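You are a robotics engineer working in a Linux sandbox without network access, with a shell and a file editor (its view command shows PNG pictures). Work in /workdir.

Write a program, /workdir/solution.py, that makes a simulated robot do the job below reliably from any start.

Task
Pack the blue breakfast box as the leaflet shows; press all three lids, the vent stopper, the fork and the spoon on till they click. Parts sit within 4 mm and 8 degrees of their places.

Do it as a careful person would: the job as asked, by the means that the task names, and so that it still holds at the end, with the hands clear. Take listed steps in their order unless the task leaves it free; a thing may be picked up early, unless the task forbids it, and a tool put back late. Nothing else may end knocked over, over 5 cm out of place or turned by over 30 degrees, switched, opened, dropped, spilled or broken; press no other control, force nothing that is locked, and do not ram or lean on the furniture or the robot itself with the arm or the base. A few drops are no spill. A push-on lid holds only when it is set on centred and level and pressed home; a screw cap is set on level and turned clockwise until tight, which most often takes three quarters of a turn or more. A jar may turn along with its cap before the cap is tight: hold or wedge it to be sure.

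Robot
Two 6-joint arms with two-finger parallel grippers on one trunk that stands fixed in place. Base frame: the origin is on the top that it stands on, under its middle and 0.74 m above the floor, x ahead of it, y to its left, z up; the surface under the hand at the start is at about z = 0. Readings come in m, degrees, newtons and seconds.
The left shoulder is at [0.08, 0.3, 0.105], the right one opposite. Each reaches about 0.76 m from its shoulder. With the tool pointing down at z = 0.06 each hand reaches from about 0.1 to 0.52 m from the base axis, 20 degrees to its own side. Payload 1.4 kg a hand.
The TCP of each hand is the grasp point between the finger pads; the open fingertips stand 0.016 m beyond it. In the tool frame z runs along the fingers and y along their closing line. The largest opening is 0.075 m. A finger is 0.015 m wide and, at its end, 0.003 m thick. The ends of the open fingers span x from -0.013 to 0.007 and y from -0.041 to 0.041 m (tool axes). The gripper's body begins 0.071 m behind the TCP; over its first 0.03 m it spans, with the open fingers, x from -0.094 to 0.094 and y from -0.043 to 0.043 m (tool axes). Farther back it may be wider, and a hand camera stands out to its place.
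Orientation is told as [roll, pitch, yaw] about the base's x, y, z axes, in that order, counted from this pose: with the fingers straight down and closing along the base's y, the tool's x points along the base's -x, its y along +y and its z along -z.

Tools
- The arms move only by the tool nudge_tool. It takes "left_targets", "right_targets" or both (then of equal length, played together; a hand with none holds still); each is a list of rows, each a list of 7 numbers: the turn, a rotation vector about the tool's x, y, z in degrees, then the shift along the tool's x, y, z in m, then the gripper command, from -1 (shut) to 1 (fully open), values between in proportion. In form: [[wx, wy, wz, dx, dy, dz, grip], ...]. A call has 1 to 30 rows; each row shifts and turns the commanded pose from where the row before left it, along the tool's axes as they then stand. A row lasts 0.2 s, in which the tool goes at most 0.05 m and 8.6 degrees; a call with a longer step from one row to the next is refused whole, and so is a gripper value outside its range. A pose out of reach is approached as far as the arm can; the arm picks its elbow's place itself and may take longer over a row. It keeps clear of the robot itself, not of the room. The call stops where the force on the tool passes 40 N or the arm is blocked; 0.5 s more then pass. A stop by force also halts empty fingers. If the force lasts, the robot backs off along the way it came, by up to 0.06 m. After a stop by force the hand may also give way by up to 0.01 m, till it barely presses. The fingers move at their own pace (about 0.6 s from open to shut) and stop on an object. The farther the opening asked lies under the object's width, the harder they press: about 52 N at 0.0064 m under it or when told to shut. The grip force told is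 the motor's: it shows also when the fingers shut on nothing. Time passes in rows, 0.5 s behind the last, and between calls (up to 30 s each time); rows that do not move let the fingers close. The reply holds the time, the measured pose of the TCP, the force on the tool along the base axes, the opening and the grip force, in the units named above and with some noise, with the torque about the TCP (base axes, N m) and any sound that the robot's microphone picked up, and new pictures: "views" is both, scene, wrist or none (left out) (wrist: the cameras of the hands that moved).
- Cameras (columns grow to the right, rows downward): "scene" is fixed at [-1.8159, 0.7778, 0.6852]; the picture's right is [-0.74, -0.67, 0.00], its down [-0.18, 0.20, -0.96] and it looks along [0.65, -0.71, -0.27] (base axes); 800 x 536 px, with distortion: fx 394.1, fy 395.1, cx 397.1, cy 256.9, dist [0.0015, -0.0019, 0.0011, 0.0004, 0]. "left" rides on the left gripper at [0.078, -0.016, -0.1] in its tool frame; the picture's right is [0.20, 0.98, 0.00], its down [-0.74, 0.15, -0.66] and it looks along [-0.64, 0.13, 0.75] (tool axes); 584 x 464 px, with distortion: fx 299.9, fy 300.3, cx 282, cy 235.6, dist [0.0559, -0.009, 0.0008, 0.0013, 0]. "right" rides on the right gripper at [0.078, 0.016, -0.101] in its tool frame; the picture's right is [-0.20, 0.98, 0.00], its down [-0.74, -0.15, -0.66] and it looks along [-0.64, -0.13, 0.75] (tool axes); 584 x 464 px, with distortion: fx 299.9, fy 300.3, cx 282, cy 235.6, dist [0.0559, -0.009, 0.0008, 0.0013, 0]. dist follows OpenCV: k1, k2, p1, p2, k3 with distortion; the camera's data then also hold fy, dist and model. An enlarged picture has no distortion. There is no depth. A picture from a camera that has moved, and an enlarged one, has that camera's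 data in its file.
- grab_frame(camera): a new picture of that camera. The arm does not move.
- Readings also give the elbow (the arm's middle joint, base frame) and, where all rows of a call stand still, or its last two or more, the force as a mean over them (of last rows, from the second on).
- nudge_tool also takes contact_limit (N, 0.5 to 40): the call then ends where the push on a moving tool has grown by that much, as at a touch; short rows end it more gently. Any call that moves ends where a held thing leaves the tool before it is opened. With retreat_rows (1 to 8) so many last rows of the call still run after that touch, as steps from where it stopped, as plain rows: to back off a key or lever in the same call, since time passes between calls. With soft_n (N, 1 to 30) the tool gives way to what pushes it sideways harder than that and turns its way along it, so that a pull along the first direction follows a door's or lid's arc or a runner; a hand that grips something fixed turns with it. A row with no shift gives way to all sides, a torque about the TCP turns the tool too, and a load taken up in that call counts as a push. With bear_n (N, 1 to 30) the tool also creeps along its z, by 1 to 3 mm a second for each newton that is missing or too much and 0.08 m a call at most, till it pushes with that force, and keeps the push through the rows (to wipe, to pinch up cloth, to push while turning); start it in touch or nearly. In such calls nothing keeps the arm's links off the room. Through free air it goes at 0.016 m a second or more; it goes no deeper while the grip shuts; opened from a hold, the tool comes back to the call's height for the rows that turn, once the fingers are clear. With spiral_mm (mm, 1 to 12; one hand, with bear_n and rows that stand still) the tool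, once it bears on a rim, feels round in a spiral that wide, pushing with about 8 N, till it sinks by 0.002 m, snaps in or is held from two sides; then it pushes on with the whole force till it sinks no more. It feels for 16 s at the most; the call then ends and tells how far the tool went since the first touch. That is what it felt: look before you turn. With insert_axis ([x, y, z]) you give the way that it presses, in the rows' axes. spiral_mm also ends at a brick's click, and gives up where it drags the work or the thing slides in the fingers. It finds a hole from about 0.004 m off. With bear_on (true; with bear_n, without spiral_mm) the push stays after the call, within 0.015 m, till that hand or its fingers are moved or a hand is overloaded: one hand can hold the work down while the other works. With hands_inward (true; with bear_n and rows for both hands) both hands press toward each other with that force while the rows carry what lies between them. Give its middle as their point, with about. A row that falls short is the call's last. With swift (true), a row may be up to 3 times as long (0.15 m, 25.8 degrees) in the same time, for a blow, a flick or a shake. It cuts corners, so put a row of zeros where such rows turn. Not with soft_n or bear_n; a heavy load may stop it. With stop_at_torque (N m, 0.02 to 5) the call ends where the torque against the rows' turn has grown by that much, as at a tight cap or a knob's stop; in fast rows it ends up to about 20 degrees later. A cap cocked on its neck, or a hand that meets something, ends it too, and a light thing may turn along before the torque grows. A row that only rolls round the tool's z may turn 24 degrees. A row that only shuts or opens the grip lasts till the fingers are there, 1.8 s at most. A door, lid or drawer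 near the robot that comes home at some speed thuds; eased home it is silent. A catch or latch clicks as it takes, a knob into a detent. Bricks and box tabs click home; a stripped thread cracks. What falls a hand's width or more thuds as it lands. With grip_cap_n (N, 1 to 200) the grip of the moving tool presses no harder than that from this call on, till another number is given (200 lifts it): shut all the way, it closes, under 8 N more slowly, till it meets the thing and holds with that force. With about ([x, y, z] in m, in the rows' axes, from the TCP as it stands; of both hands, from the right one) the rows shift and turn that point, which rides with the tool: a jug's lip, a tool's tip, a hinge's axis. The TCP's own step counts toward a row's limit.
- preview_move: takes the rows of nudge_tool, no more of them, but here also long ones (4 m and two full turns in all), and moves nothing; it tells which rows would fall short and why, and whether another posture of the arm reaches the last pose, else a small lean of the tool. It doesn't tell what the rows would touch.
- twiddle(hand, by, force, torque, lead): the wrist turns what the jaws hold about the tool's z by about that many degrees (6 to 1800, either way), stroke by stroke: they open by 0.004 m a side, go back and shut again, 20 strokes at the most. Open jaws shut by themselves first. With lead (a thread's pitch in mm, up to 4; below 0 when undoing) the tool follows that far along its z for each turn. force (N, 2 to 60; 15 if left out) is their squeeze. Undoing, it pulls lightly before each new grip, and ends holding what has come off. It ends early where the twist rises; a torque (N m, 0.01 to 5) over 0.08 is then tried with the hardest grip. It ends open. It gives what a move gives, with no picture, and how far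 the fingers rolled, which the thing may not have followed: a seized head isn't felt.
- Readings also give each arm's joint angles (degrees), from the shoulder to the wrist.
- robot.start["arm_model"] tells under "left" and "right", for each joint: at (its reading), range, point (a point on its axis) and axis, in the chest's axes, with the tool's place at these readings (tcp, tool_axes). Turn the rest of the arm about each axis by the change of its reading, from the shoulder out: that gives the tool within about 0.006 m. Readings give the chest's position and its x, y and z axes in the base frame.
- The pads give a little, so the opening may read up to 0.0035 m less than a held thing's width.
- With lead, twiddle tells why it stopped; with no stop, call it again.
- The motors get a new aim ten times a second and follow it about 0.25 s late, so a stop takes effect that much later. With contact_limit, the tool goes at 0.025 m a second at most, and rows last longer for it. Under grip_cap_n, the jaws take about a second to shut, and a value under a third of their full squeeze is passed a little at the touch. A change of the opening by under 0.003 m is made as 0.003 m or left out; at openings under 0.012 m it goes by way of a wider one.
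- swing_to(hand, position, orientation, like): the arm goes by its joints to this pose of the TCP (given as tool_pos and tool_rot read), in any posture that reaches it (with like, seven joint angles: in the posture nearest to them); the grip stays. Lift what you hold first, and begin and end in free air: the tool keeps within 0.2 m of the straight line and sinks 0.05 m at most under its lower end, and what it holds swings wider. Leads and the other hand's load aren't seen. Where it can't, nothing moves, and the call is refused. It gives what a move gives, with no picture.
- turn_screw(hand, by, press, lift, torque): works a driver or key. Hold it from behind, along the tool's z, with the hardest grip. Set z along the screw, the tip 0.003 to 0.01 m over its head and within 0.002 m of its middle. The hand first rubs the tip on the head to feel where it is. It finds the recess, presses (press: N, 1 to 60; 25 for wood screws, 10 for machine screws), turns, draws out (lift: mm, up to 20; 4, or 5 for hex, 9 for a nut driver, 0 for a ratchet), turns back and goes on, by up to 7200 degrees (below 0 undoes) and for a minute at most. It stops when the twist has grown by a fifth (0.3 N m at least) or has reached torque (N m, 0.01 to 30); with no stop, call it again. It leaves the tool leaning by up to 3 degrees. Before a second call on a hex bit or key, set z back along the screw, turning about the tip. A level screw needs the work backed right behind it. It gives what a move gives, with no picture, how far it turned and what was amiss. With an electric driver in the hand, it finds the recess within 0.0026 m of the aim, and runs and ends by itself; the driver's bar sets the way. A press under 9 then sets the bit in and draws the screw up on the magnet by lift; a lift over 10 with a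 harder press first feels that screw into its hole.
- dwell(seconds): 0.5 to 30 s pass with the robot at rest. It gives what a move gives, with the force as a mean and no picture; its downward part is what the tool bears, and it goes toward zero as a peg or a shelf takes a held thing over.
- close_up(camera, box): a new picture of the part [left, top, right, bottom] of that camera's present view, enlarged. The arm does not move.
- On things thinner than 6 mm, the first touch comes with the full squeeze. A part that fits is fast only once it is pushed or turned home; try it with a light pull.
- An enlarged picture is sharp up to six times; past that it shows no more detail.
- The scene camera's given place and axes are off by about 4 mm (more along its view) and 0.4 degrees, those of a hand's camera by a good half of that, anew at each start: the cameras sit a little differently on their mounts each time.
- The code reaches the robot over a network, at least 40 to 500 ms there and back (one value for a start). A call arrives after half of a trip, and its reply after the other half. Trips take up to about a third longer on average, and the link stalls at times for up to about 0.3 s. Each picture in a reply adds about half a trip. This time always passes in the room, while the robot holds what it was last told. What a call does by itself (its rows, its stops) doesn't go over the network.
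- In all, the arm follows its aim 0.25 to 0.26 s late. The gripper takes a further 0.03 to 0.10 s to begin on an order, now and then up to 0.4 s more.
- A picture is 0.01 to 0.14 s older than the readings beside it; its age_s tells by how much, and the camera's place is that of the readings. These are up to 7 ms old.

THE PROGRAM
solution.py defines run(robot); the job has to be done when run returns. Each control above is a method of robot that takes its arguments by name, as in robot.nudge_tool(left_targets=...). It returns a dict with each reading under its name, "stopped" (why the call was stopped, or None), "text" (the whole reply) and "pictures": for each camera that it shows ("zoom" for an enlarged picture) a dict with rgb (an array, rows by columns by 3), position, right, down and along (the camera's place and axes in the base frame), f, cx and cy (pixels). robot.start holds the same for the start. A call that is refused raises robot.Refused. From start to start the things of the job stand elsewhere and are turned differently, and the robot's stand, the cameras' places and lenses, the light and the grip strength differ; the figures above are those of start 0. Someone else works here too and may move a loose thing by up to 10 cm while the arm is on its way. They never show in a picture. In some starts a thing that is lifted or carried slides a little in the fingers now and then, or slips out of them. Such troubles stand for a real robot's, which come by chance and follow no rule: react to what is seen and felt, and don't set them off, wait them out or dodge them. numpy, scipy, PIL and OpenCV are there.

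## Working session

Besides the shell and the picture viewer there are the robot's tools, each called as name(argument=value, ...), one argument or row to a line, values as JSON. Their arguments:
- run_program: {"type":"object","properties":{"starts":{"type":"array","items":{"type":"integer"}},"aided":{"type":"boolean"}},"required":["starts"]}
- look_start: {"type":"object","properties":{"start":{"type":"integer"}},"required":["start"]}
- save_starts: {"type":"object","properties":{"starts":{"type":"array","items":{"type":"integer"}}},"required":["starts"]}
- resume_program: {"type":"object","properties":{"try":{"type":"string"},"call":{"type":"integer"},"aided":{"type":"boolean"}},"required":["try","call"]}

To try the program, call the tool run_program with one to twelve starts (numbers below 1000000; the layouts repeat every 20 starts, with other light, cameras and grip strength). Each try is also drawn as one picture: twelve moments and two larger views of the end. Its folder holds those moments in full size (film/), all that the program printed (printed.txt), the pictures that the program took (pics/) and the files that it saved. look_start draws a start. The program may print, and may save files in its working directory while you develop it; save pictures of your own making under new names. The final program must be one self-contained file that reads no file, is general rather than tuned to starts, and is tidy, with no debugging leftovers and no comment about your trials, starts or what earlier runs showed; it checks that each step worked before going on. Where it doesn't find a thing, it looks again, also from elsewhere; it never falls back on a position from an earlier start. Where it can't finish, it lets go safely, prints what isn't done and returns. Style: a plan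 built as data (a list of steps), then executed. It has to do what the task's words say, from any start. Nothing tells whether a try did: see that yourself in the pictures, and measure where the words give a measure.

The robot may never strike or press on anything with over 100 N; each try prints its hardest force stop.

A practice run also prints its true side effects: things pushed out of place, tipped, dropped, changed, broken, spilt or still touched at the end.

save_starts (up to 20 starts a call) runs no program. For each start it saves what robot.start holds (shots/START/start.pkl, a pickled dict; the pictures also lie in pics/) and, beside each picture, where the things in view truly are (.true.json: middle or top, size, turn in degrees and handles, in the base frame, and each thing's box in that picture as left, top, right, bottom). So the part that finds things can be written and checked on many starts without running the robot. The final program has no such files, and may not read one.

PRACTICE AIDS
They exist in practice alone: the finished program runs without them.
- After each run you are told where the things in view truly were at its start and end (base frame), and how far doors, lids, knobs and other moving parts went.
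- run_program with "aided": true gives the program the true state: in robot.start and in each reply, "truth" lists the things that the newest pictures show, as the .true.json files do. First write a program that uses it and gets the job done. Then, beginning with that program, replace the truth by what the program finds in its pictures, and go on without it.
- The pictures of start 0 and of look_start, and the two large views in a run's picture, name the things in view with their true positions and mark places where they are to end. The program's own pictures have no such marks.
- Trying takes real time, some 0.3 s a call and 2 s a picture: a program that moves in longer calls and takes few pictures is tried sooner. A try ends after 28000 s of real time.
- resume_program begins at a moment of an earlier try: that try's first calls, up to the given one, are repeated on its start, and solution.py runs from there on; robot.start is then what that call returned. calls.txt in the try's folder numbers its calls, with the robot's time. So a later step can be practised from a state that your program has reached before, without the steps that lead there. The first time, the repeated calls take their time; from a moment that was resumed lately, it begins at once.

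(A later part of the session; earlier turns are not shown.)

resume_program(
  try="016_start1",
  call=121,
  aided=true,
)

```text
start 1: the program ran to its end; ended at 615 s after 110 calls; force stops 0; side effects: none; picture: runs/021_start1/film.png
truly, at the start (base frame, m): blue breakfast box middle [0.326, 0.015, 0.028], turned -97.0 degrees; long divider middle [0.404, 0.228, 0.033], turned -90.0 degrees; green dip pot middle [0.24, 0.146, 0.021], turned -1.0 degrees; red dip pot middle [0.234, 0.395, 0.028], turned -90.0 degrees; toasted sandwich middle [0.159, 0.455, 0.016], turned -91.0 degrees; toasted sandwich middle [0.519, 0.322, 0.021], turned -109.0 degrees; green pot lid middle [0.314, 0.31, 0.015], turned -90.0 degrees; red pot lid middle [0.144, 0.194, 0.005], turned 165.0 degrees; box lid middle [0.404, -0.225, 0.026], turned -90.0 degrees; orange fork middle [0.234, -0.209, 0.023], turned -90.0 degrees; orange spoon middle [0.294, -0.208, 0.023], turned -90.0 degrees; grey packing board middle [0.344, 0.335, 0.013], turned -90.0 degrees; black packing board middle [0.344, -0.255, 0.009], turned -90.0 degrees; napkin middle [0.326, -0.52, 0.024], its own corners [[0.333, -0.535, 0.001], [0.389, -0.601, 0.005], [0.402, -0.529, 0.031], [0.207, -0.433, 0.003]], 23% lying open; leaflet middle [0.596, 0.04, 0.133], turned -90.0 degrees; black parts board middle [0.384, 0.35, -0.271], turned -90.0 degrees
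truly, at the end (base frame, m): blue breakfast box middle [0.325, 0.015, 0.028], turned -97.0 degrees; long divider middle [0.321, -0.007, 0.027], turned -97.0 degrees; short divider middle [0.317, -0.042, 0.027], turned -97.0 degrees; green dip pot middle [0.349, -0.047, 0.022], turned 149.0 degrees; red dip pot middle [0.286, -0.039, 0.022], turned -170.0 degrees; toasted sandwich middle [0.159, 0.455, 0.016], turned -91.0 degrees; toasted sandwich middle [0.519, 0.322, 0.021], turned -109.0 degrees; green pot lid middle [0.314, 0.31, 0.015], turned -90.0 degrees; red pot lid middle [0.144, 0.194, 0.005], turned 165.0 degrees; box lid middle [0.404, -0.225, 0.026], turned -90.0 degrees; orange vent stopper middle [0.204, -0.087, 0.009], turned 105.0 degrees; orange fork middle [0.234, -0.208, 0.023], turned -90.0 degrees; orange spoon middle [0.294, -0.208, 0.023], turned -90.0 degrees; napkin middle [0.326, -0.52, 0.019], its own corners [[0.334, -0.537, 0.001], [0.39, -0.6, 0.004], [0.399, -0.538, 0.041], [0.211, -0.433, 0.003]], 23% lying open; grey packing board middle [0.344, 0.335, 0.013], turned -90.0 degrees; black packing board middle [0.344, -0.255, 0.009], turned -90.0 degrees
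```

```bash
cd /workdir; ./lg 021_start1 0 999 170 | grep -vE '^ \.[0-9]+ . n.* g0 *$' | head -90
```

```text
#0/0 STEP green pot
#6/3 orient green pot 5.57 m0.14 s937 90 m0.50 s621 180 m0.12 s592
#6/3 carry green pot ('right', np.float64(12.7), 'relay', 42, 50)
#11/4 sight green pot [-0.3 0.1 0.6 -1.4 7.1 0.5] m0.90 s157
#13/5 sight green pot [1.2 -0.1 0.3 0.3 0.4 -0.7] m0.88 s195
#15/5 down 0.579 [0.1 -0.2 -0.3 -1 -1 0.5]
 .16 r n1 grip=10 [229.5 149.7 49.4] F [0 -2 -0] w40.1 g8 
 .17 r n1 grip=10 [229.5 149.8 49.4] F [-0 -2 0] w40.1 g9 
 .18 r n5 [230.5 149.5 108.5] F [-1 0 -1] w40.1 g9 
 .21 r n65 [308.2 -382.5 83.2] F [-2 2 -1] w40.1 g9 
 .22 r n8 cont=15 [308.9 -380.5 47.8] F [-1 0 1] w40.1 g9 
 .23 r n2 cont=15 [309.2 -380.6 42 ] F [-0 1 1] w40.1 g8 
#31/8 orient green pot 0.00487 m0.91 s936 90 m0.28 s499 179 m0.93 s549
#32/8 allows right [174 25.8 29.7] None
#32/8 carry green pot ('right', np.float64(19.5), 'relay', 46, 45)
#34/9 sight green pot [1.5 -0.8 0 0.5 -1.9 0.1] m1.00 s136
#36/10 sight green pot [-1 1 0 0.1 0.1 -0.1] m0.97 s141
#38/10 down 0.252 [-0.2 -0.1 -0.1 0.1 -0.3 -0.2]
 .39 r n1 grip=10 [309.4 -379.3 47.2] F [1 -3 1] w39.8 g8 
 .40 r n1 grip=10 [309.4 -379.3 47.2] F [1 -0 -0] w39.8 g8 
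 .41 r n6 [310.1 -379.4 105.1] F [0 1 -3] w39.8 g9 
 .44 r n64 [178.4 38.8 93.3] F [0 -1 0] w39.8 g9 
 .45 r n9 cont=15 [175.4 40.4 53 ] F [2 3 0] w39.8 g9 
 .46 r n2 cont=15 [176.1 39.6 47.5] F [-0 -2 1] w39.8 g9 
#55/13 orient green pot 0.000736 m0.10 s955 90 m0.70 s483 163 m0.18 s487
#58/13 allows right [171.9 35.9 30.4] None
#58/13 carry green pot ('right', np.float64(10.7), 'relay', 45, 45)
#60/14 sight green pot [0.5 -0.2 0.9 1.6 5 0.2] m0.93 s207
#62/15 sight green pot [0.1 0 -0.2 1.5 -0.3 -0.7] m0.78 s239
#64/15 down 1.84 [0 -0.1 0.2 -1.6 -0.5 -1]
 .65 r n1 grip=10 [177.8 55 49.6] F [0 1 -0] w40.1 g7 
 .66 r n1 grip=10 [177.8 55 49.6] F [0 -0 0] w40.1 g7 
 .67 r n6 [179.7 54.3 108 ] F [-0 -1 -2] w40.1 g6 
 .70 r n62 [307.7 -385 78.3] F [-1 0 1] w40.1 g7 
 .71 r n9 cont=15 [310.1 -384 36.7] F [1 -2 -1] w40.1 g7 
 .72 r n1 cont=15 [309.4 -383.5 33.6] F [-1 0 1] w40.1 g6 
#80/18 orient green pot 0.00233 m0.89 s946 90 m0.29 s479 179 m0.88 s532
#80/18 carry green pot ('right', np.float64(2.2), '', 10, 10)
#83/19 sight green pot [0 0 0 0.2 1 -0.3] m1.00 s158
#85/20 sight green pot [0 0 0.2 0.3 0.6 -0.4] m0.97 s192
#87/20 down -1.35 [-0.2 -0.1 0.3 1.8 -0.3 1]
 .88 r n1 grip=10 [332.3 -369 53.6] F [1 0 1] w40.3 g7 
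 .89 r n1 grip=10 [332.3 -369 53.6] F [1 0 -0] w40.3 g7 
 .90 r n6 [335.4 -366.8 113.3] F [-3 -0 -2] w40.3 g7 
 .92 r n50 [343.6 -37.2 115.2] F [-2 -3 -2] w40.3 g7 
#94/21 sight box [-0.1 0 -0.2 0.3 4.3 -0.2] m1.00 s200
#95/22 watcher box [-0.2 -0.2 0 1.2 5.2 -0.3] m1.00 s256
#95/22 held green pot [0 0 0 0.2 -0.1 0.2] m0.96 s312
#95/22 sight box [0 0 0 0.7 -0.4 -0.7] m1.00 s451
#95/22 at est(63.5 29.5 90.1 0) true(63.9 29 89 0 t0)
 .96 r n3 cont=15 [344.9 -31.7 102 ] F [1 2 0] w40.3 g7 
 .97 r n10 cont=15 [345.3 -33.2 56.5] F [2 3 0] w40.3 g7 
#98/23 sight box [0 0 -0.2 2.8 0.3 0.6] m0.82 s268
#99/24 watcher box [-0.2 -0.2 -0.2 4.9 5.1 -0.4] m1.00 s243
#99/24 held green pot [0 -0.1 0 0 0 0.1] m0.83 s167
#99/24 sight box [0 0 0 -0.4 0.3 0.3] m0.91 s511
#99/24 at est(60.1 29.5 30.4 0) true(59.8 29.5 30 0 t1)
 .100 r n1 cont=15 [346 -31.2 52.9] F [-3 -2 -1] w40.3 g7 
 .101 r n1 cont=15 [346.8 -30.9 51.2] F [-0 0 -0] w40.3 g7 
 .102 r n1 cont=15 [346.9 -31.8 48 ] F [1 1 3] w40.3 g7 
#103/25 sight box [0 0.1 0.1 -1.2 0.4 -0.1] m0.79 s264
#104/26 watcher box [-0.2 -0.1 -0.1 3.4 5.9 -0.2] m1.00 s235
#104/26 held green pot [0 0.2 0 0 0 0] m0.93 s130
#104/26 sight box [0 0 0 0.2 0 0] m0.90 s502
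#104/26 at est(58.9 31.8 22 0) true(58.6 31.4 22 0 t1)
#104/26 down 1.66 0.143 0.144
#109/27 sight box [0 0 0.1 -0.3 -2 0.2] m1.00 s308
#109/27 sight green pot [0 0 0.1 0 0.6 0.2] m1.00 s104
#109/27 seated [0 0 0.1 1.3 -0.4 0.2] est(58.4 31.8 22.1 0) true(58.6 31.4 22 0 t0)
```

View /workdir/runs/021_start1/film.png

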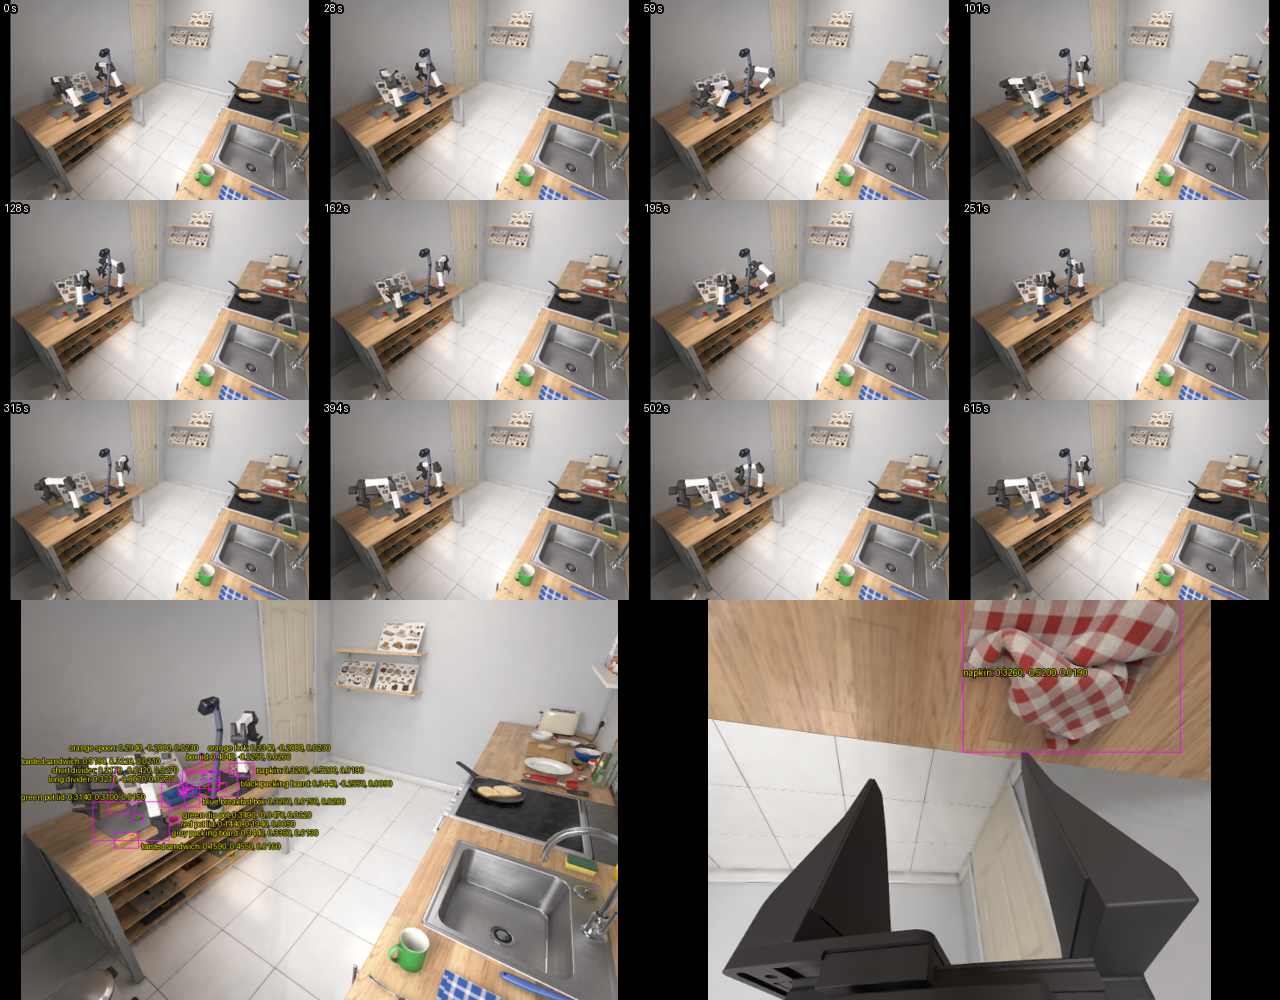

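```bash
cd /workdir; wc -l src/*; cat src/a_geom.py src/b_chain.py src/c_shape.py
```

```text
  114 src/a_geom.py
  116 src/b_chain.py
  113 src/c_shape.py
  153 src/d_parts.py
   33 src/d_tint.py
  159 src/e_view.py
   84 src/f_calib.py
  252 src/g_world.py
  224 src/h_arm.py
  176 src/i_holds.py
  432 src/j_skills.py
   60 src/k_plan.py
 1916 total
"""Pack the breakfast box as its leaflet shows.

Each arm first looks over the table and calibrates itself on the grain of the
wood. Parts are found by colour and measured by fitting their outlines. PLAN,
at the end of the file, lists the steps; each is checked by sight and repeated
if its part is not in place. Lengths are in m and angles in rad, except in the
shape tables, which are in mm.
"""
import re
from copy import copy
from dataclasses import dataclass, field
from functools import cache, cached_property
from itertools import combinations, product

import cv2
import numpy as np
from scipy.ndimage import gaussian_filter1d
from scipy.optimize import least_squares
from scipy.spatial import ConvexHull
from scipy.spatial.distance import cdist
from scipy.spatial.transform import Rotation

MM = 0.001
DEG = np.pi / 180
UP = np.array([0.0, 0.0, 1.0])


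class Setback(Exception):
    """An attempt went wrong; the step may be tried again."""


class DeadEnd(Exception):
    """The job cannot be finished."""


# ------------------------------------------------------------------ geometry

def pose(rotation=None, position=None):
    T = np.eye(4)
    if rotation is not None:
        T[:3, :3] = rotation
    if position is not None:
        T[:3, 3] = position
    return T


def turn(vector):
    """The pose that turns by this rotation vector."""
    return pose(cv2.Rodrigues(np.array(vector, float))[0])


def shift(x=0.0, y=0.0, z=0.0):
    return pose(position=[x, y, z])


def spin(axis, angle):
    """Turns about axis 0, 1 or 2; angle may be an array."""
    angle = np.asarray(angle, float)
    T = np.zeros(angle.shape + (4, 4))
    i, j = (axis + 1) % 3, (axis + 2) % 3
    T[..., axis, axis] = T[..., 3, 3] = 1
    T[..., i, i] = T[..., j, j] = np.cos(angle)
    T[..., j, i] = np.sin(angle)
    T[..., i, j] = -T[..., j, i]
    return T


def inverse(T):
    return np.linalg.inv(T)


def apply(T, points):
    return points @ np.swapaxes(T[..., :3, :3], -1, -2) + T[..., None, :3, 3]


def rotvec(T):
    return Rotation.from_matrix(T[..., :3, :3]).as_rotvec()


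def twist(T):
    """A pose as six numbers: rotation vector and shift."""
    return np.r_[rotvec(T), T[:3, 3]]


def untwist(x):
    return shift(*x[3:]) @ turn(x[:3])


def norm(v):
    return np.linalg.norm(v, axis=-1)


def unit(v):
    return v / np.maximum(norm(v), 1e-12)[..., None]


def yaw_of(T):
    return np.arctan2(T[1, 0], T[0, 0])


def lean_of(T):
    return np.arccos(np.clip(T[2, 2], -1, 1))


def wrap(angle, period=2 * np.pi):
    return (angle + period / 2) % period - period / 2


def ramp(value, low, high):
    """0 at low, 1 at high, in proportion between."""
    return np.clip((value - low) / (high - low), 0, 1)


DOWN = spin(1, np.pi)


# ---------------------------------------------------------------- kinematics

class Chain:
    """An arm's joints: swing, shoulder, elbow, wrist pitch, side tilt and roll."""
    STIFFNESS = np.array([300, 480, 340, 25, 25, 25])

    def __init__(self, start, hand):
        model = start['arm_model'][hand]
        real = [0, 1, 3, 4, 5, 6]
        at = np.radians(model['at'])[real]
        point = np.array(model['point'])[real] + start['chest position']
        axis = unit(np.array(model['axis'])[real])
        tool = pose(np.array(model['tool_axes']).T, np.add(model['tcp'], start['chest position']))
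        side = np.sign(axis[0, 2])
        ends = (np.radians(model['range'])[real] - np.array([[0, 0, 0, 0, np.pi / 2, 0]]).T)
        self.limits = np.sort(ends * np.array([[side, 1, 1, 1, side, side]]).T, axis=1)
        self.base = np.r_[point[0, :2], point[1, 2]]
        self.offset = norm(point[1] - self.base)
        self.upper, self.fore = norm(point[2] - point[1]), norm(point[3] - point[2])
        elbow = np.arctan2(np.cross(point[2] - point[1], point[3] - point[2]) @ axis[2],
                           (point[2] - point[1]) @ (point[3] - point[2]))
        self.crank = at[2] - elbow
        wrist = point[4] + axis[4] * ((point[5] - point[4]) @ axis[4])
        self.neck = norm(wrist - point[3])
        self.hand = shift(*(tool[:3, 3] - wrist) @ tool[:3, :3])

    def frames(self, q):
        """The frames at the shoulder, elbow, forearm's end, wrist and tool."""
        q = np.moveaxis(np.asarray(q, float), -1, 0)
        shoulder = shift(*self.base) @ spin(2, q[0]) @ shift(x=self.offset) @ spin(1, q[1])
        elbow = shoulder @ shift(z=self.upper) @ spin(1, q[2] - self.crank)
        end = elbow @ shift(z=self.fore) @ spin(1, q[3] + self.crank)
        wrist = end @ shift(z=self.neck) @ spin(0, q[4]) @ spin(2, q[5])
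        return shoulder, elbow, end, wrist, wrist @ self.hand

    def forward(self, q):
        return self.frames(q)[-1]

    def solve(self, T):
        """The joint angles for tool poses; the elbow's is nan where out of reach."""
        wrist = T @ inverse(self.hand)
        p = wrist[..., :3, 3] - self.base
        swing = np.arctan2(p[..., 1], p[..., 0])
        local = spin(2, -swing) @ wrist
        tilt = -np.arcsin(np.clip(local[..., 1, 2], -1, 1))
        pitch = np.arctan2(local[..., 0, 2], local[..., 2, 2]) % (2 * np.pi)
        roll = np.arctan2(local[..., 1, 0], local[..., 1, 1])
        out = np.hypot(p[..., 0], p[..., 1]) - self.offset - self.neck * np.sin(pitch)
        high = p[..., 2] - self.neck * np.cos(pitch)
        cos = (out ** 2 + high ** 2 - self.upper ** 2 - self.fore ** 2) / (2 * self.upper * self.fore)
        bend = np.arccos(np.where(np.abs(cos) < 1, cos, np.nan))
        shoulder = np.arctan2(out, high) - np.arctan2(self.fore * np.sin(bend), self.upper + self.fore * cos)
        elbow = bend + self.crank
        return np.stack([swing, shoulder, elbow, pitch - shoulder - elbow, tilt, roll], axis=-1)

    def wind_up(self, q, point):
        """How far beyond q the joints are aimed for each newton with which a point of the tool presses down."""
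        heights = apply(self.forward(q + 1e-4 * np.eye(7, 6)), point)[:, 0, 2]
        return (heights[6] - heights[:6]) / 1e-4 / self.STIFFNESS

    def loads(self, q):
        """Gravity's torque on the shoulder, elbow, wrist pitch and side tilt, in N m."""
        shoulder, elbow, end, wrist, tool = (T[..., :3, :] for T in self.frames(q))
        masses = [(tool @ [-0.01, 0, -0.11, 1], 9), (end[..., 3], 9), (elbow[..., 3], 12)]
        joints = [(shoulder, shoulder[..., 1], 3), (elbow, elbow[..., 1], 2),
                  (end, end[..., 1], 1), (wrist, end[..., 0], 1)]
        return np.stack([sum(weight * np.cross(at - frame[..., 3], axis)[..., 2] for at, weight in masses[:n])
                         for frame, axis, n in joints], axis=-1)


class Model:
    """Where a hand and its camera truly are, given the joint readings.

    The errors are: joint offsets, the arm's foot, the camera's mount, and the
    give and the play of the joints that carry weight.
    """
    USUAL = np.r_[np.zeros(6), 0, -0.9 * DEG, 0, 7 * MM, 0, -5 * MM, np.zeros(6), np.array([4, -4, 20, 40, 21, 7]) * DEG / 100]
    DOUBT = np.r_[np.array([1, 0.6, 0.8, 3, 2.5, 2.5, 0.25, 0.4, 0.01]) * DEG, np.array([5, 4, 3]) * MM,
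                  [0.2 * DEG] * 3, np.array([1.8, 1.8, 3.5]) * MM, np.array([2, 5, 20, 20, 7, 5]) * DEG / 100]

    def __init__(self, start, hand):
        self.chain = Chain(start, hand)
        self.told_mount = inverse(read_pose(start, hand)) @ camera_pose(start['pictures'][hand])
        self.set(self.USUAL)

    def set(self, errors):
        self.errors = errors
        self.foot = shift(*self.chain.base[:2]) @ untwist(errors[6:12]) @ shift(*-self.chain.base[:2])
        self.mount = self.told_mount @ untwist(errors[12:18])

    def slack(self, q):
        loads = self.chain.loads(q)
        slack = np.zeros(np.shape(q)) + self.errors[:6]
        slack[..., 1:5] += loads * self.errors[18:22]
        slack[..., [1, 4]] += np.tanh(10 * loads[..., [0, 3]]) * self.errors[22:]
        return slack

    def tool(self, q):
        return self.foot @ self.chain.forward(q + self.slack(q))

    def joints(self, T):
        """The readings at which the tool truly has the pose T."""
        q = self.chain.solve(inverse(self.foot) @ T)
        return q - self.slack(q - self.errors[:6])


def read_pose(reply, hand):
    angles = Rotation.from_euler('xyz', reply[hand + '_tool_rot'], degrees=True)
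    return pose(angles.as_matrix(), reply[hand + '_tool_pos']) @ DOWN


def camera_pose(picture):
    u, _, v = np.linalg.svd(np.c_[picture['right'], picture['down'], picture['along']])
    return pose(u @ v, picture['position'])


# -------------------------------------------------------------------- shapes

def block(x, y, z):
    """The corners of a cuboid; each argument holds its two bounds."""
    return np.array([(a, b, c) for a in x for b in y for c in z], float)


def ring(length, width, radius, z, x=0.0, y=0.0, steps=4):
    """The outline of a rounded rectangle at height z."""
    angle = (np.arange(4)[:, None] + np.linspace(0, 1, steps + 1)).ravel() * np.pi / 2
    corner = np.repeat([[1, 1], [-1, 1], [-1, -1], [1, -1]], steps + 1, axis=0)
    flat = corner * [length / 2 - radius, width / 2 - radius] + radius * np.c_[np.cos(angle), np.sin(angle)]
    return np.c_[flat + [x, y], np.full(len(flat), z)]


def oval(length, width, z, x=0.0, y=0.0, steps=32):
    angle = np.arange(steps) * 2 * np.pi / steps
    return np.c_[x + length / 2 * np.cos(angle), y + width / 2 * np.sin(angle), np.full(steps, z)]


def lathe(*levels, steps=32):
    """A round solid from its (diameter, height) levels."""
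    return np.vstack([oval(d, d, z, steps=steps) for d, z in levels])


def prism(outline, low, high):
    return np.array([(x, y, z) for x, y, *_ in outline for z in (low, high)], float)


def bar(x, y, z, bevel):
    """A cuboid with bevelled edges."""
    inner = np.array([x, y, z]) + [bevel, -bevel]
    return np.vstack([block(*np.where(np.arange(3)[:, None] == axis, [x, y, z], inner)) for axis in range(3)])


class Shape:
    """A union of convex solids, with sample points along the edges that show.

    The edges are those of the outline solids, if these are given apart, and
    those of the loops, which are drawn on faces that look up; keep picks among them by their ends.
    A smooth shape shows no creases.
    """

    def __init__(self, solids, outline=None, loops=(), spacing=3.0, keep=None, smooth=False):
        self.solids = [s * MM for s in solids]
        self.planes = [np.unique(ConvexHull(s).equations.round(6), axis=0) for s in self.solids]
        self.corners = np.vstack(self.solids)
        self.low, self.high = self.corners.min(0), self.corners.max(0)
        self.middle, self.radius = (self.low + self.high) / 2, norm(self.high - self.low) / 2
        edges = [(a, b, UP, UP) for loop in loops for a, b in zip(loop, np.roll(loop, 1, axis=0))]
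        for solid in solids if outline is None else outline:
            hull = ConvexHull(solid)
            normal = hull.equations[:, :3]
            edges += [(*solid[np.delete(hull.simplices[i], k)], normal[i], normal[j])
                      for (i, k), j in np.ndenumerate(hull.neighbors) if i < j and normal[i] @ normal[j] < 0.9999]
        a, b, first, second = np.moveaxis(np.array([e for e in edges if not keep or keep(e[0], e[1])]), 1, 0)
        count = np.ceil(norm(b - a) / spacing).astype(int)
        edge = np.repeat(np.arange(len(a)), count)
        share = np.concatenate([(np.arange(n) + 0.5) / n for n in count if n])
        self.points = (a[edge] + share[:, None] * (b - a)[edge]) * MM
        self.tangents = unit(b - a)[edge]
        self.faces = np.stack([first[edge], second[edge]])
        self.lengths = norm(b - a)[edge] / count[edge] * MM
        bend = (first * second).sum(1)[edge]
        self.sharp = (bend < 0.8) & (not smooth) | (bend > 0.9999)
        apart = self.points[self.sharp] - self.points[:, None]
        across = norm(np.cross(apart, self.tangents[:, None]))
        beside = (np.abs(self.tangents @ self.tangents[self.sharp].T) > 0.9) & (across > 0.6 * MM) & (across > 0.45 * norm(apart))
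        self.rooms = np.where(beside, across, 1).min(1, initial=1)

    def skin(self, spacing):
        """Points all over the solids' faces, closer together on small solids."""
        points = [self.corners]
        for solid in self.solids:
            step = max(spacing, norm(np.ptp(solid, axis=0)) / 14)
            for a, b, c in solid[ConvexHull(solid).simplices]:
                count = int(max(norm(b - a), norm(c - a), norm(c - b)) / step) + 1
                shares = np.array([(i, j) for i in range(count + 1) for j in range(count + 1 - i)]) / count
                points.append(a + shares @ [b - a, c - a])
        points = np.vstack(points)
        return points[np.unique(np.round(points / spacing), axis=0, return_index=True)[1]]

    def distance(self, points):
        """How far points lie outside; less than the truth near corners."""
        return np.min([(points @ p[:, :3].T + p[:, 3]).max(-1) for p in self.planes], axis=0)

    def hides(self, eye, points, grow):
        """Whether the shape, grown by a margin, lies between eye and each point."""
        hidden = np.zeros(len(points), bool)
        near = np.flatnonzero(norm(np.cross(unit(points - eye), self.middle - eye)) < self.radius + 2 * abs(grow))
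        for p in self.planes if len(near) else ():
            start = p[:, :3] @ eye + p[:, 3] - grow
            gain = start - (points[near] @ p[:, :3].T + p[:, 3] - grow)
            crossing = start / np.where(gain == 0, 1e-12, gain)
            enter = np.where(gain >= 0, crossing, 0).max(1).clip(0)
            hidden[near] |= enter < np.where(gain < 0, crossing, 1).min(1).clip(None, 1)
        return hidden

    def edges(self, eye, blur=0.0):
        """The samples that show from eye, their outward ways, and which bound the whole shape.

        A crease that lies within the angle blur of another edge is left out.
        """
        facing = (self.faces * (eye - self.points)).sum(-1) > 0
        rim = facing[0] != facing[1]
        shown = np.flatnonzero(rim | (facing[0] & self.sharp & (self.rooms > blur * norm(eye - self.points))))
        shown = shown[~self.hides(eye, self.points[shown], -0.2 * MM)]
        ray = self.points[shown] - eye
        outward = unit(np.cross(ray, self.tangents[shown]))
        outward *= np.where((outward * self.faces[:, shown].sum(0)).sum(1) < 0, -1, 1)[:, None]
        return shown, outward, rim[shown] & ~self.hides(eye, eye + 3 * (ray + 0.8 * MM * outward), 0)
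```

```bash
cd /workdir; cat src/d_parts.py src/d_tint.py
```

```text
def slab(length, width, radius, low, high, steps=4):
    return prism(ring(length, width, radius, 0, steps=steps), low, high)


def plate(length):
    """A divider's plate, with its chamfered corners."""
    side = ((length / 2 - 2, 0), (length / 2, 2), (length / 2, 43.6), (length / 2 - 2, 45.6))
    return np.array([(x, sign * y, z) for x in (-1.5, 1.5) for sign in (1, -1) for y, z in side])


def mirrored(*solids):
    """The solids and their mirror images in y."""
    return [np.array(solid, float) * [1, side, 1] for solid in solids for side in (1, -1)]


def cuts(*levels):
    """A finger's solids from its (z, back, thickness) levels."""
    faces = [block((back, 7), (0, thickness), [z]) for z, back, thickness in levels]
    return [np.vstack(pair) for pair in zip(faces, faces[1:])]


FINGER = cuts((16, -6, 3), (-15, -33, 8.5), (-38, -54, 20), (-44, -76, 24), (-60, -98, 36), (-85, -98, 45))
FINGERS = [Shape([solid * [1, side, 1] for solid in FINGER]) for side in (1, -1)]
PALM = Shape([block((-92, 10), (-60, 60), (-100, -65))], spacing=8)
BRACKET = Shape([block((-75, 98), (-43, 43), (-125, -85)), block((-80, -5), (-38, 38), (-205, -125))], spacing=10)
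LINK = Shape([lathe((80, 0), (80, 130), steps=8)], spacing=50)
TIP = np.vstack([block((-5.6, 5.55), (37.5, 40.25), [14.75]), block((-27.6, 5.8), (37.6, 44.5), [-10.25])])
FINGERTIPS = Shape(mirrored(TIP), spacing=1.0, keep=lambda a, b: max(a[2], b[2]) > 0)


def hand_shapes(tool, opening):
    return [(FINGERS[0], tool @ shift(y=opening / 2)), (FINGERS[1], tool @ shift(y=-opening / 2)), (PALM, tool)]


BOX = Shape([block((-93, 93), (-59, 59), (0, 4)), block((93.2, 95.6), (-56, 56), (0, 56)),
             block((-95.6, -93.2), (-56, 56), (0, 56)), block((89.5, 94), (-5.5, 5.5), (0, 52)),
             *mirrored(block((-90, 90), (59.2, 61.6), (0, 56)), block((14.5, 25.5), (55.5, 60), (0, 52)),
                       *(prism([(88 * s, 59.2), (90 * s, 61.6), (95.6 * s, 56), (93.2 * s, 54)], 0, 56) for s in (1, -1)))],
            outline=[slab(191.2, 123.2, 8, 14, 56)], loops=[ring(186.4, 118.4, 5.6, 56)], spacing=4,
            keep=lambda a, b: max(a[2], b[2]) > 50)
LONG_DIVIDER = Shape([plate(116), *mirrored(block((0, 5.5), (2, 5), (0, 45)))], outline=[plate(116)])
SHORT_DIVIDER = Shape([plate(70)])
POT = Shape([lathe((40.5, 0), (41.8, 0.8), (42.4, 35.8))], loops=[oval(38, 38, 35.8)])
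POT_LID = Shape([lathe((48.3, 0), (48.3, 9.5), (47.8, 10.1), (46.8, 10.3))])
SANDWICH = Shape([np.vstack([slab(96.8, 43.3, 5, 1.5, 29.5, 2), slab(93.8, 40.3, 4, 0, 31, 2)])], smooth=True)
FORK_PRINT = np.array([(-68.5, -3.3), (19, -3.3), (35.2, -12.2), (42, -12.2), (42, 12.2), (35.2, 12.2), (19, 3.3), (-68.5, 3.3)])
LID_PLATE = slab(199.1, 131.3, 8.5, 0, 11.1)
BOX_LID = Shape([LID_PLATE, bar((-30, 30), (-6, 6), (10, 31), 1),
                 *mirrored(*(block((x - 3, x + 3), (33.7, 52.3), (11, 22)) for x in (-57, 12)))], outline=[LID_PLATE],
                loops=[oval(48.8, 29.6, 11.1, 43.9, 43), np.c_[FORK_PRINT - [0, 43], [11.1] * 8], oval(8.8, 8.8, 11.1, 74, steps=12)])
STOPPER = Shape([lathe((18.4, 5), (18.4, 15), (17.2, 16.4), (14.4, 17)), lathe((8, 0), (8, 5), steps=12)], spacing=1.5)
STEM = bar((-68.5, 20), (-6, 6), (0, 9), 0.8)
FORK = Shape([STEM, prism(np.vstack(mirrored([(19, 5, 0), (35.5, 12.2, 0), (68.5, 11, 0)])), 2.5, 6.5)],
             smooth=True, spacing=2.5, keep=lambda a, b: min(a[0], b[0]) < 60)
SPOON = Shape([STEM, np.vstack([oval(48.5, 30, 8.5, 44), oval(48.5, 30, 7, 44), oval(29, 18, 2, 44)])], smooth=True, spacing=2.5)
BOARD = Shape([slab(300, 300, 15, 0, 10)], spacing=8, smooth=True)
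LEAFLET = Shape([np.vstack([block((-96.5, 96.5), (-210, 210), [0]), block((44, 50), (-210, 210), [265])])], spacing=10)
HOLDER = Shape([block((-9, 9), (-5, 5), (0, 16))])
RAIL = Shape([block((-3, 3), (-32, 32), (-8, 0))])
POLE = Shape([lathe((120, 0), (120, 90), steps=12), lathe((90, 0), (90, 600), steps=12)], spacing=20)
FOOT = Shape([block((-45, 45), (-105, 105), (0, 22)), block((-45, 45), (-45, 45), (0, 120))], spacing=10)


UPRIGHT, ON_SIDE, ON_BACK, OVER = (0, 0, 0), (0, 90, 0), (0, -90, 0), (180, 0, 0)


@dataclass(eq=False)
class Kind:
    """What things of one kind have in common; lengths in mm and angles in degrees.

    period: the turn after which it is the same, in rad (0 if round).
    floor, level: the usual height of its underside, and the height over that at which it is looked for.
    grips: for each way that it can lie: where the fingertips go, the turn of their closing line from y, and the width there.
    squeeze, give, shut: the grip's most force in N, how much narrower that makes it, and the opening asked.
    lean: how far it may lean.
    reach: how far from a first guess its edges are looked for.
    marks: pairs of points that differ in lightness unless it is half a turn off.
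    stands: the fixtures that it rests in at first.
    rolls: how far the closing line may slope.
    sure: the match below which it is looked at more closely.
    """
    shape: Shape
    period: float
    floor: float
    level: float
    grips: dict = field(default_factory=lambda: {UPRIGHT: []})
    squeeze: float = 200
    give: float = 2
    shut: float = 0
    lean: float = 0.3
    reach: float = 12
    marks: tuple = ()
    stands: tuple = ()
    rolls: tuple = (0,)
    sure: float = 0.5

    @cached_property
    def rests(self):
        """Its poses on a floor, upright first."""
        rests = [turn(np.radians(side)) @ shift(z=-self.shape.middle[2]) for side in self.grips]
        return [shift(z=-apply(T, self.shape.corners)[:, 2].min()) @ T for T in rests]

    @property
    def stable(self):
        """Whether it stands on its own."""
        return np.ptp(self.shape.corners, axis=0)[:2].min() > 10 * MM

    def period_at(self, rest):
        return self.period if abs(rest[2, 2]) > 0.5 else WHOLE

    def rest_of(self, T):
        """The number of the rest that is nearest to a pose."""
        ups = np.array([rest[2, :3] for rest in self.rests])
        return int((ups @ T[2, :3] if self.period else -np.abs(np.arccos(ups[:, 2]) - lean_of(T))).argmax())


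def round_grips(width, upright, lying, over, along=0):
    """Grips across a round thing, from the height of the fingertips for each way that it lies."""
    return {UPRIGHT: [((0, 0, upright), 0, width)], ON_SIDE: [((along, 0, lying), 0, width)], OVER: [((0, 0, over), 0, width)]}


def streak(start, end, aside):
    """Points along a line, each paired with one beside it."""
    line = np.linspace(start, end, 8)
    return np.stack([line, line + aside], axis=1) * MM


HALF, WHOLE = np.pi, 2 * np.pi
SLOTS = [streak((91, 0, 25), (91, 0, 50), (0, aside, 0)) for aside in (14, -14)] + [
    streak((20, y, 25), (20, y, 50), (aside, 0, 0)) for y in (-57, 57) for aside in (14, -14)]
RIBS = [streak((3.5, y, 45), (5, y, 45), (0, 4 * y, 0)) for y in (-3.5, 3.5)]
PRINTS = [streak((30, 43, 11), (58, 43, 11), (0, -21, 0)), streak((72, 0, 11), (76, 0, 11), (0, 12, 0))]
CUTLERY_GRIPS = {UPRIGHT: [((-20, 0, z), 0, 12) for z in (0, 3)]}
RAILS = [(RAIL, shift(x * MM)) for x in (-55, 15)]
KINDS = {
    'leaflet': Kind(LEAFLET, HALF, 0, 0, reach=25),
    'board': Kind(BOARD, HALF / 2, 0, 10),
    'box': Kind(BOX, WHOLE, 0, 40, marks=SLOTS),
    'long divider': Kind(LONG_DIVIDER, WHOLE, 10, 45, {UPRIGHT: [((0, y, 31), 90, 3) for y in (-22, 22)]}, reach=3, marks=RIBS,
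                         stands=[(HOLDER, shift(y=y * MM)) for y in (-35, 35)]),
    'short divider': Kind(SHORT_DIVIDER, HALF, 10, 45, {UPRIGHT: [((0, y, 31), 90, 3) for y in (0, -10, 10)]}, reach=3,
                          stands=[(HOLDER, shift(y=y * MM)) for y in (-21, 21)]),
    'pot': Kind(POT, 0, 5, 20, round_grips(41, 23, 16, 20), 10, lean=8, sure=0.85),
    'pot lid': Kind(POT_LID, 0, 5, 7, round_grips(48, 3.5, 19, 3.5), lean=8, sure=0.8),
    'sandwich': Kind(SANDWICH, HALF, 5, 25, {UPRIGHT: [((x, 0, 21), 0, 43) for x in (0, -10, 10)]}, 3.5, 6, 37, lean=8,
                     rolls=(0, -8, 8, -16, 16)),
    'box lid': Kind(BOX_LID, WHOLE, 8, 10, {UPRIGHT: [((0, 0, 15), 0, 12)]}, lean=4, marks=PRINTS),
    'stopper': Kind(STOPPER, 0, 2, 12, round_grips(18, 8, 4.5, 4, 2.5), lean=8, reach=8, sure=1),
    'fork': Kind(FORK, WHOLE, 18, 5, CUTLERY_GRIPS, lean=1, stands=RAILS),
    'spoon': Kind(SPOON, WHOLE, 18, 5, CUTLERY_GRIPS, lean=1, stands=RAILS),
}


# ------------------------------------------------------------------- colours

GREYS = ('dark', 'grey', 'pale', 'white')


def is_wood(rgb):
    red, green, blue = np.moveaxis(rgb.astype(np.float32) + 1, -1, 0)
    return (red > 1.2 * blue) & (red < 2.6 * blue) & (green > 0.55 * red) & (green < 0.92 * red) & (red > 50)


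def likeness(rgb, wood, colour):
    """How much each pixel looks like the colour, judged against the wood in the same camera."""
    r, g, b = np.moveaxis(np.log((cv2.GaussianBlur(rgb, (0, 0), 0.7) + np.float32(4)) / np.float32(wood + 4)), -1, 0)
    red, yellow, light = r - g, g - b, g
    warm, hue = red + yellow, yellow - red
    grey = ramp(warm, -0.12, -0.25) * ramp(warm, -1.05, -0.9)
    orange = ramp(red - 0.35 * yellow, 0.08, 0.15) * ramp(red, 0.08, 0.18)
    return {
        'wood': lambda: is_wood(rgb),
        'dark': lambda: ramp(light, -0.2, -0.8),
        'grey': lambda: grey * ramp(hue, 0.45, 0.3),
        'pale': lambda: grey * ramp(light - np.minimum(warm + 0.5, 0) * 2, -0.55, -0.2),
        'white': lambda: grey * ramp(light, -0.1, 0.2),
        'ridge': lambda: grey * ramp(light - cv2.morphologyEx(light, cv2.MORPH_OPEN, np.ones((11, 11))), 0.05, 0.3),
        'warm': lambda: ramp(warm, -0.3, -0.1) * ramp(light, -1.6, -1.2),
        'blue': lambda: ramp(warm, -0.55, -0.8),
        'green': lambda: ramp(hue, 0.3, 0.55) * ramp(red, -0.08, -0.18),
        'red': lambda: ramp(hue, -0.3, -0.55),
        'orange': lambda: orange * ramp(hue, -0.38, -0.22),
        'toast': lambda: ramp(hue, 0.04, 0.12) * ramp(yellow, -0.06, 0.04) * ramp(red, -0.28, -0.18) * (1 - orange),
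    }[colour]()
```

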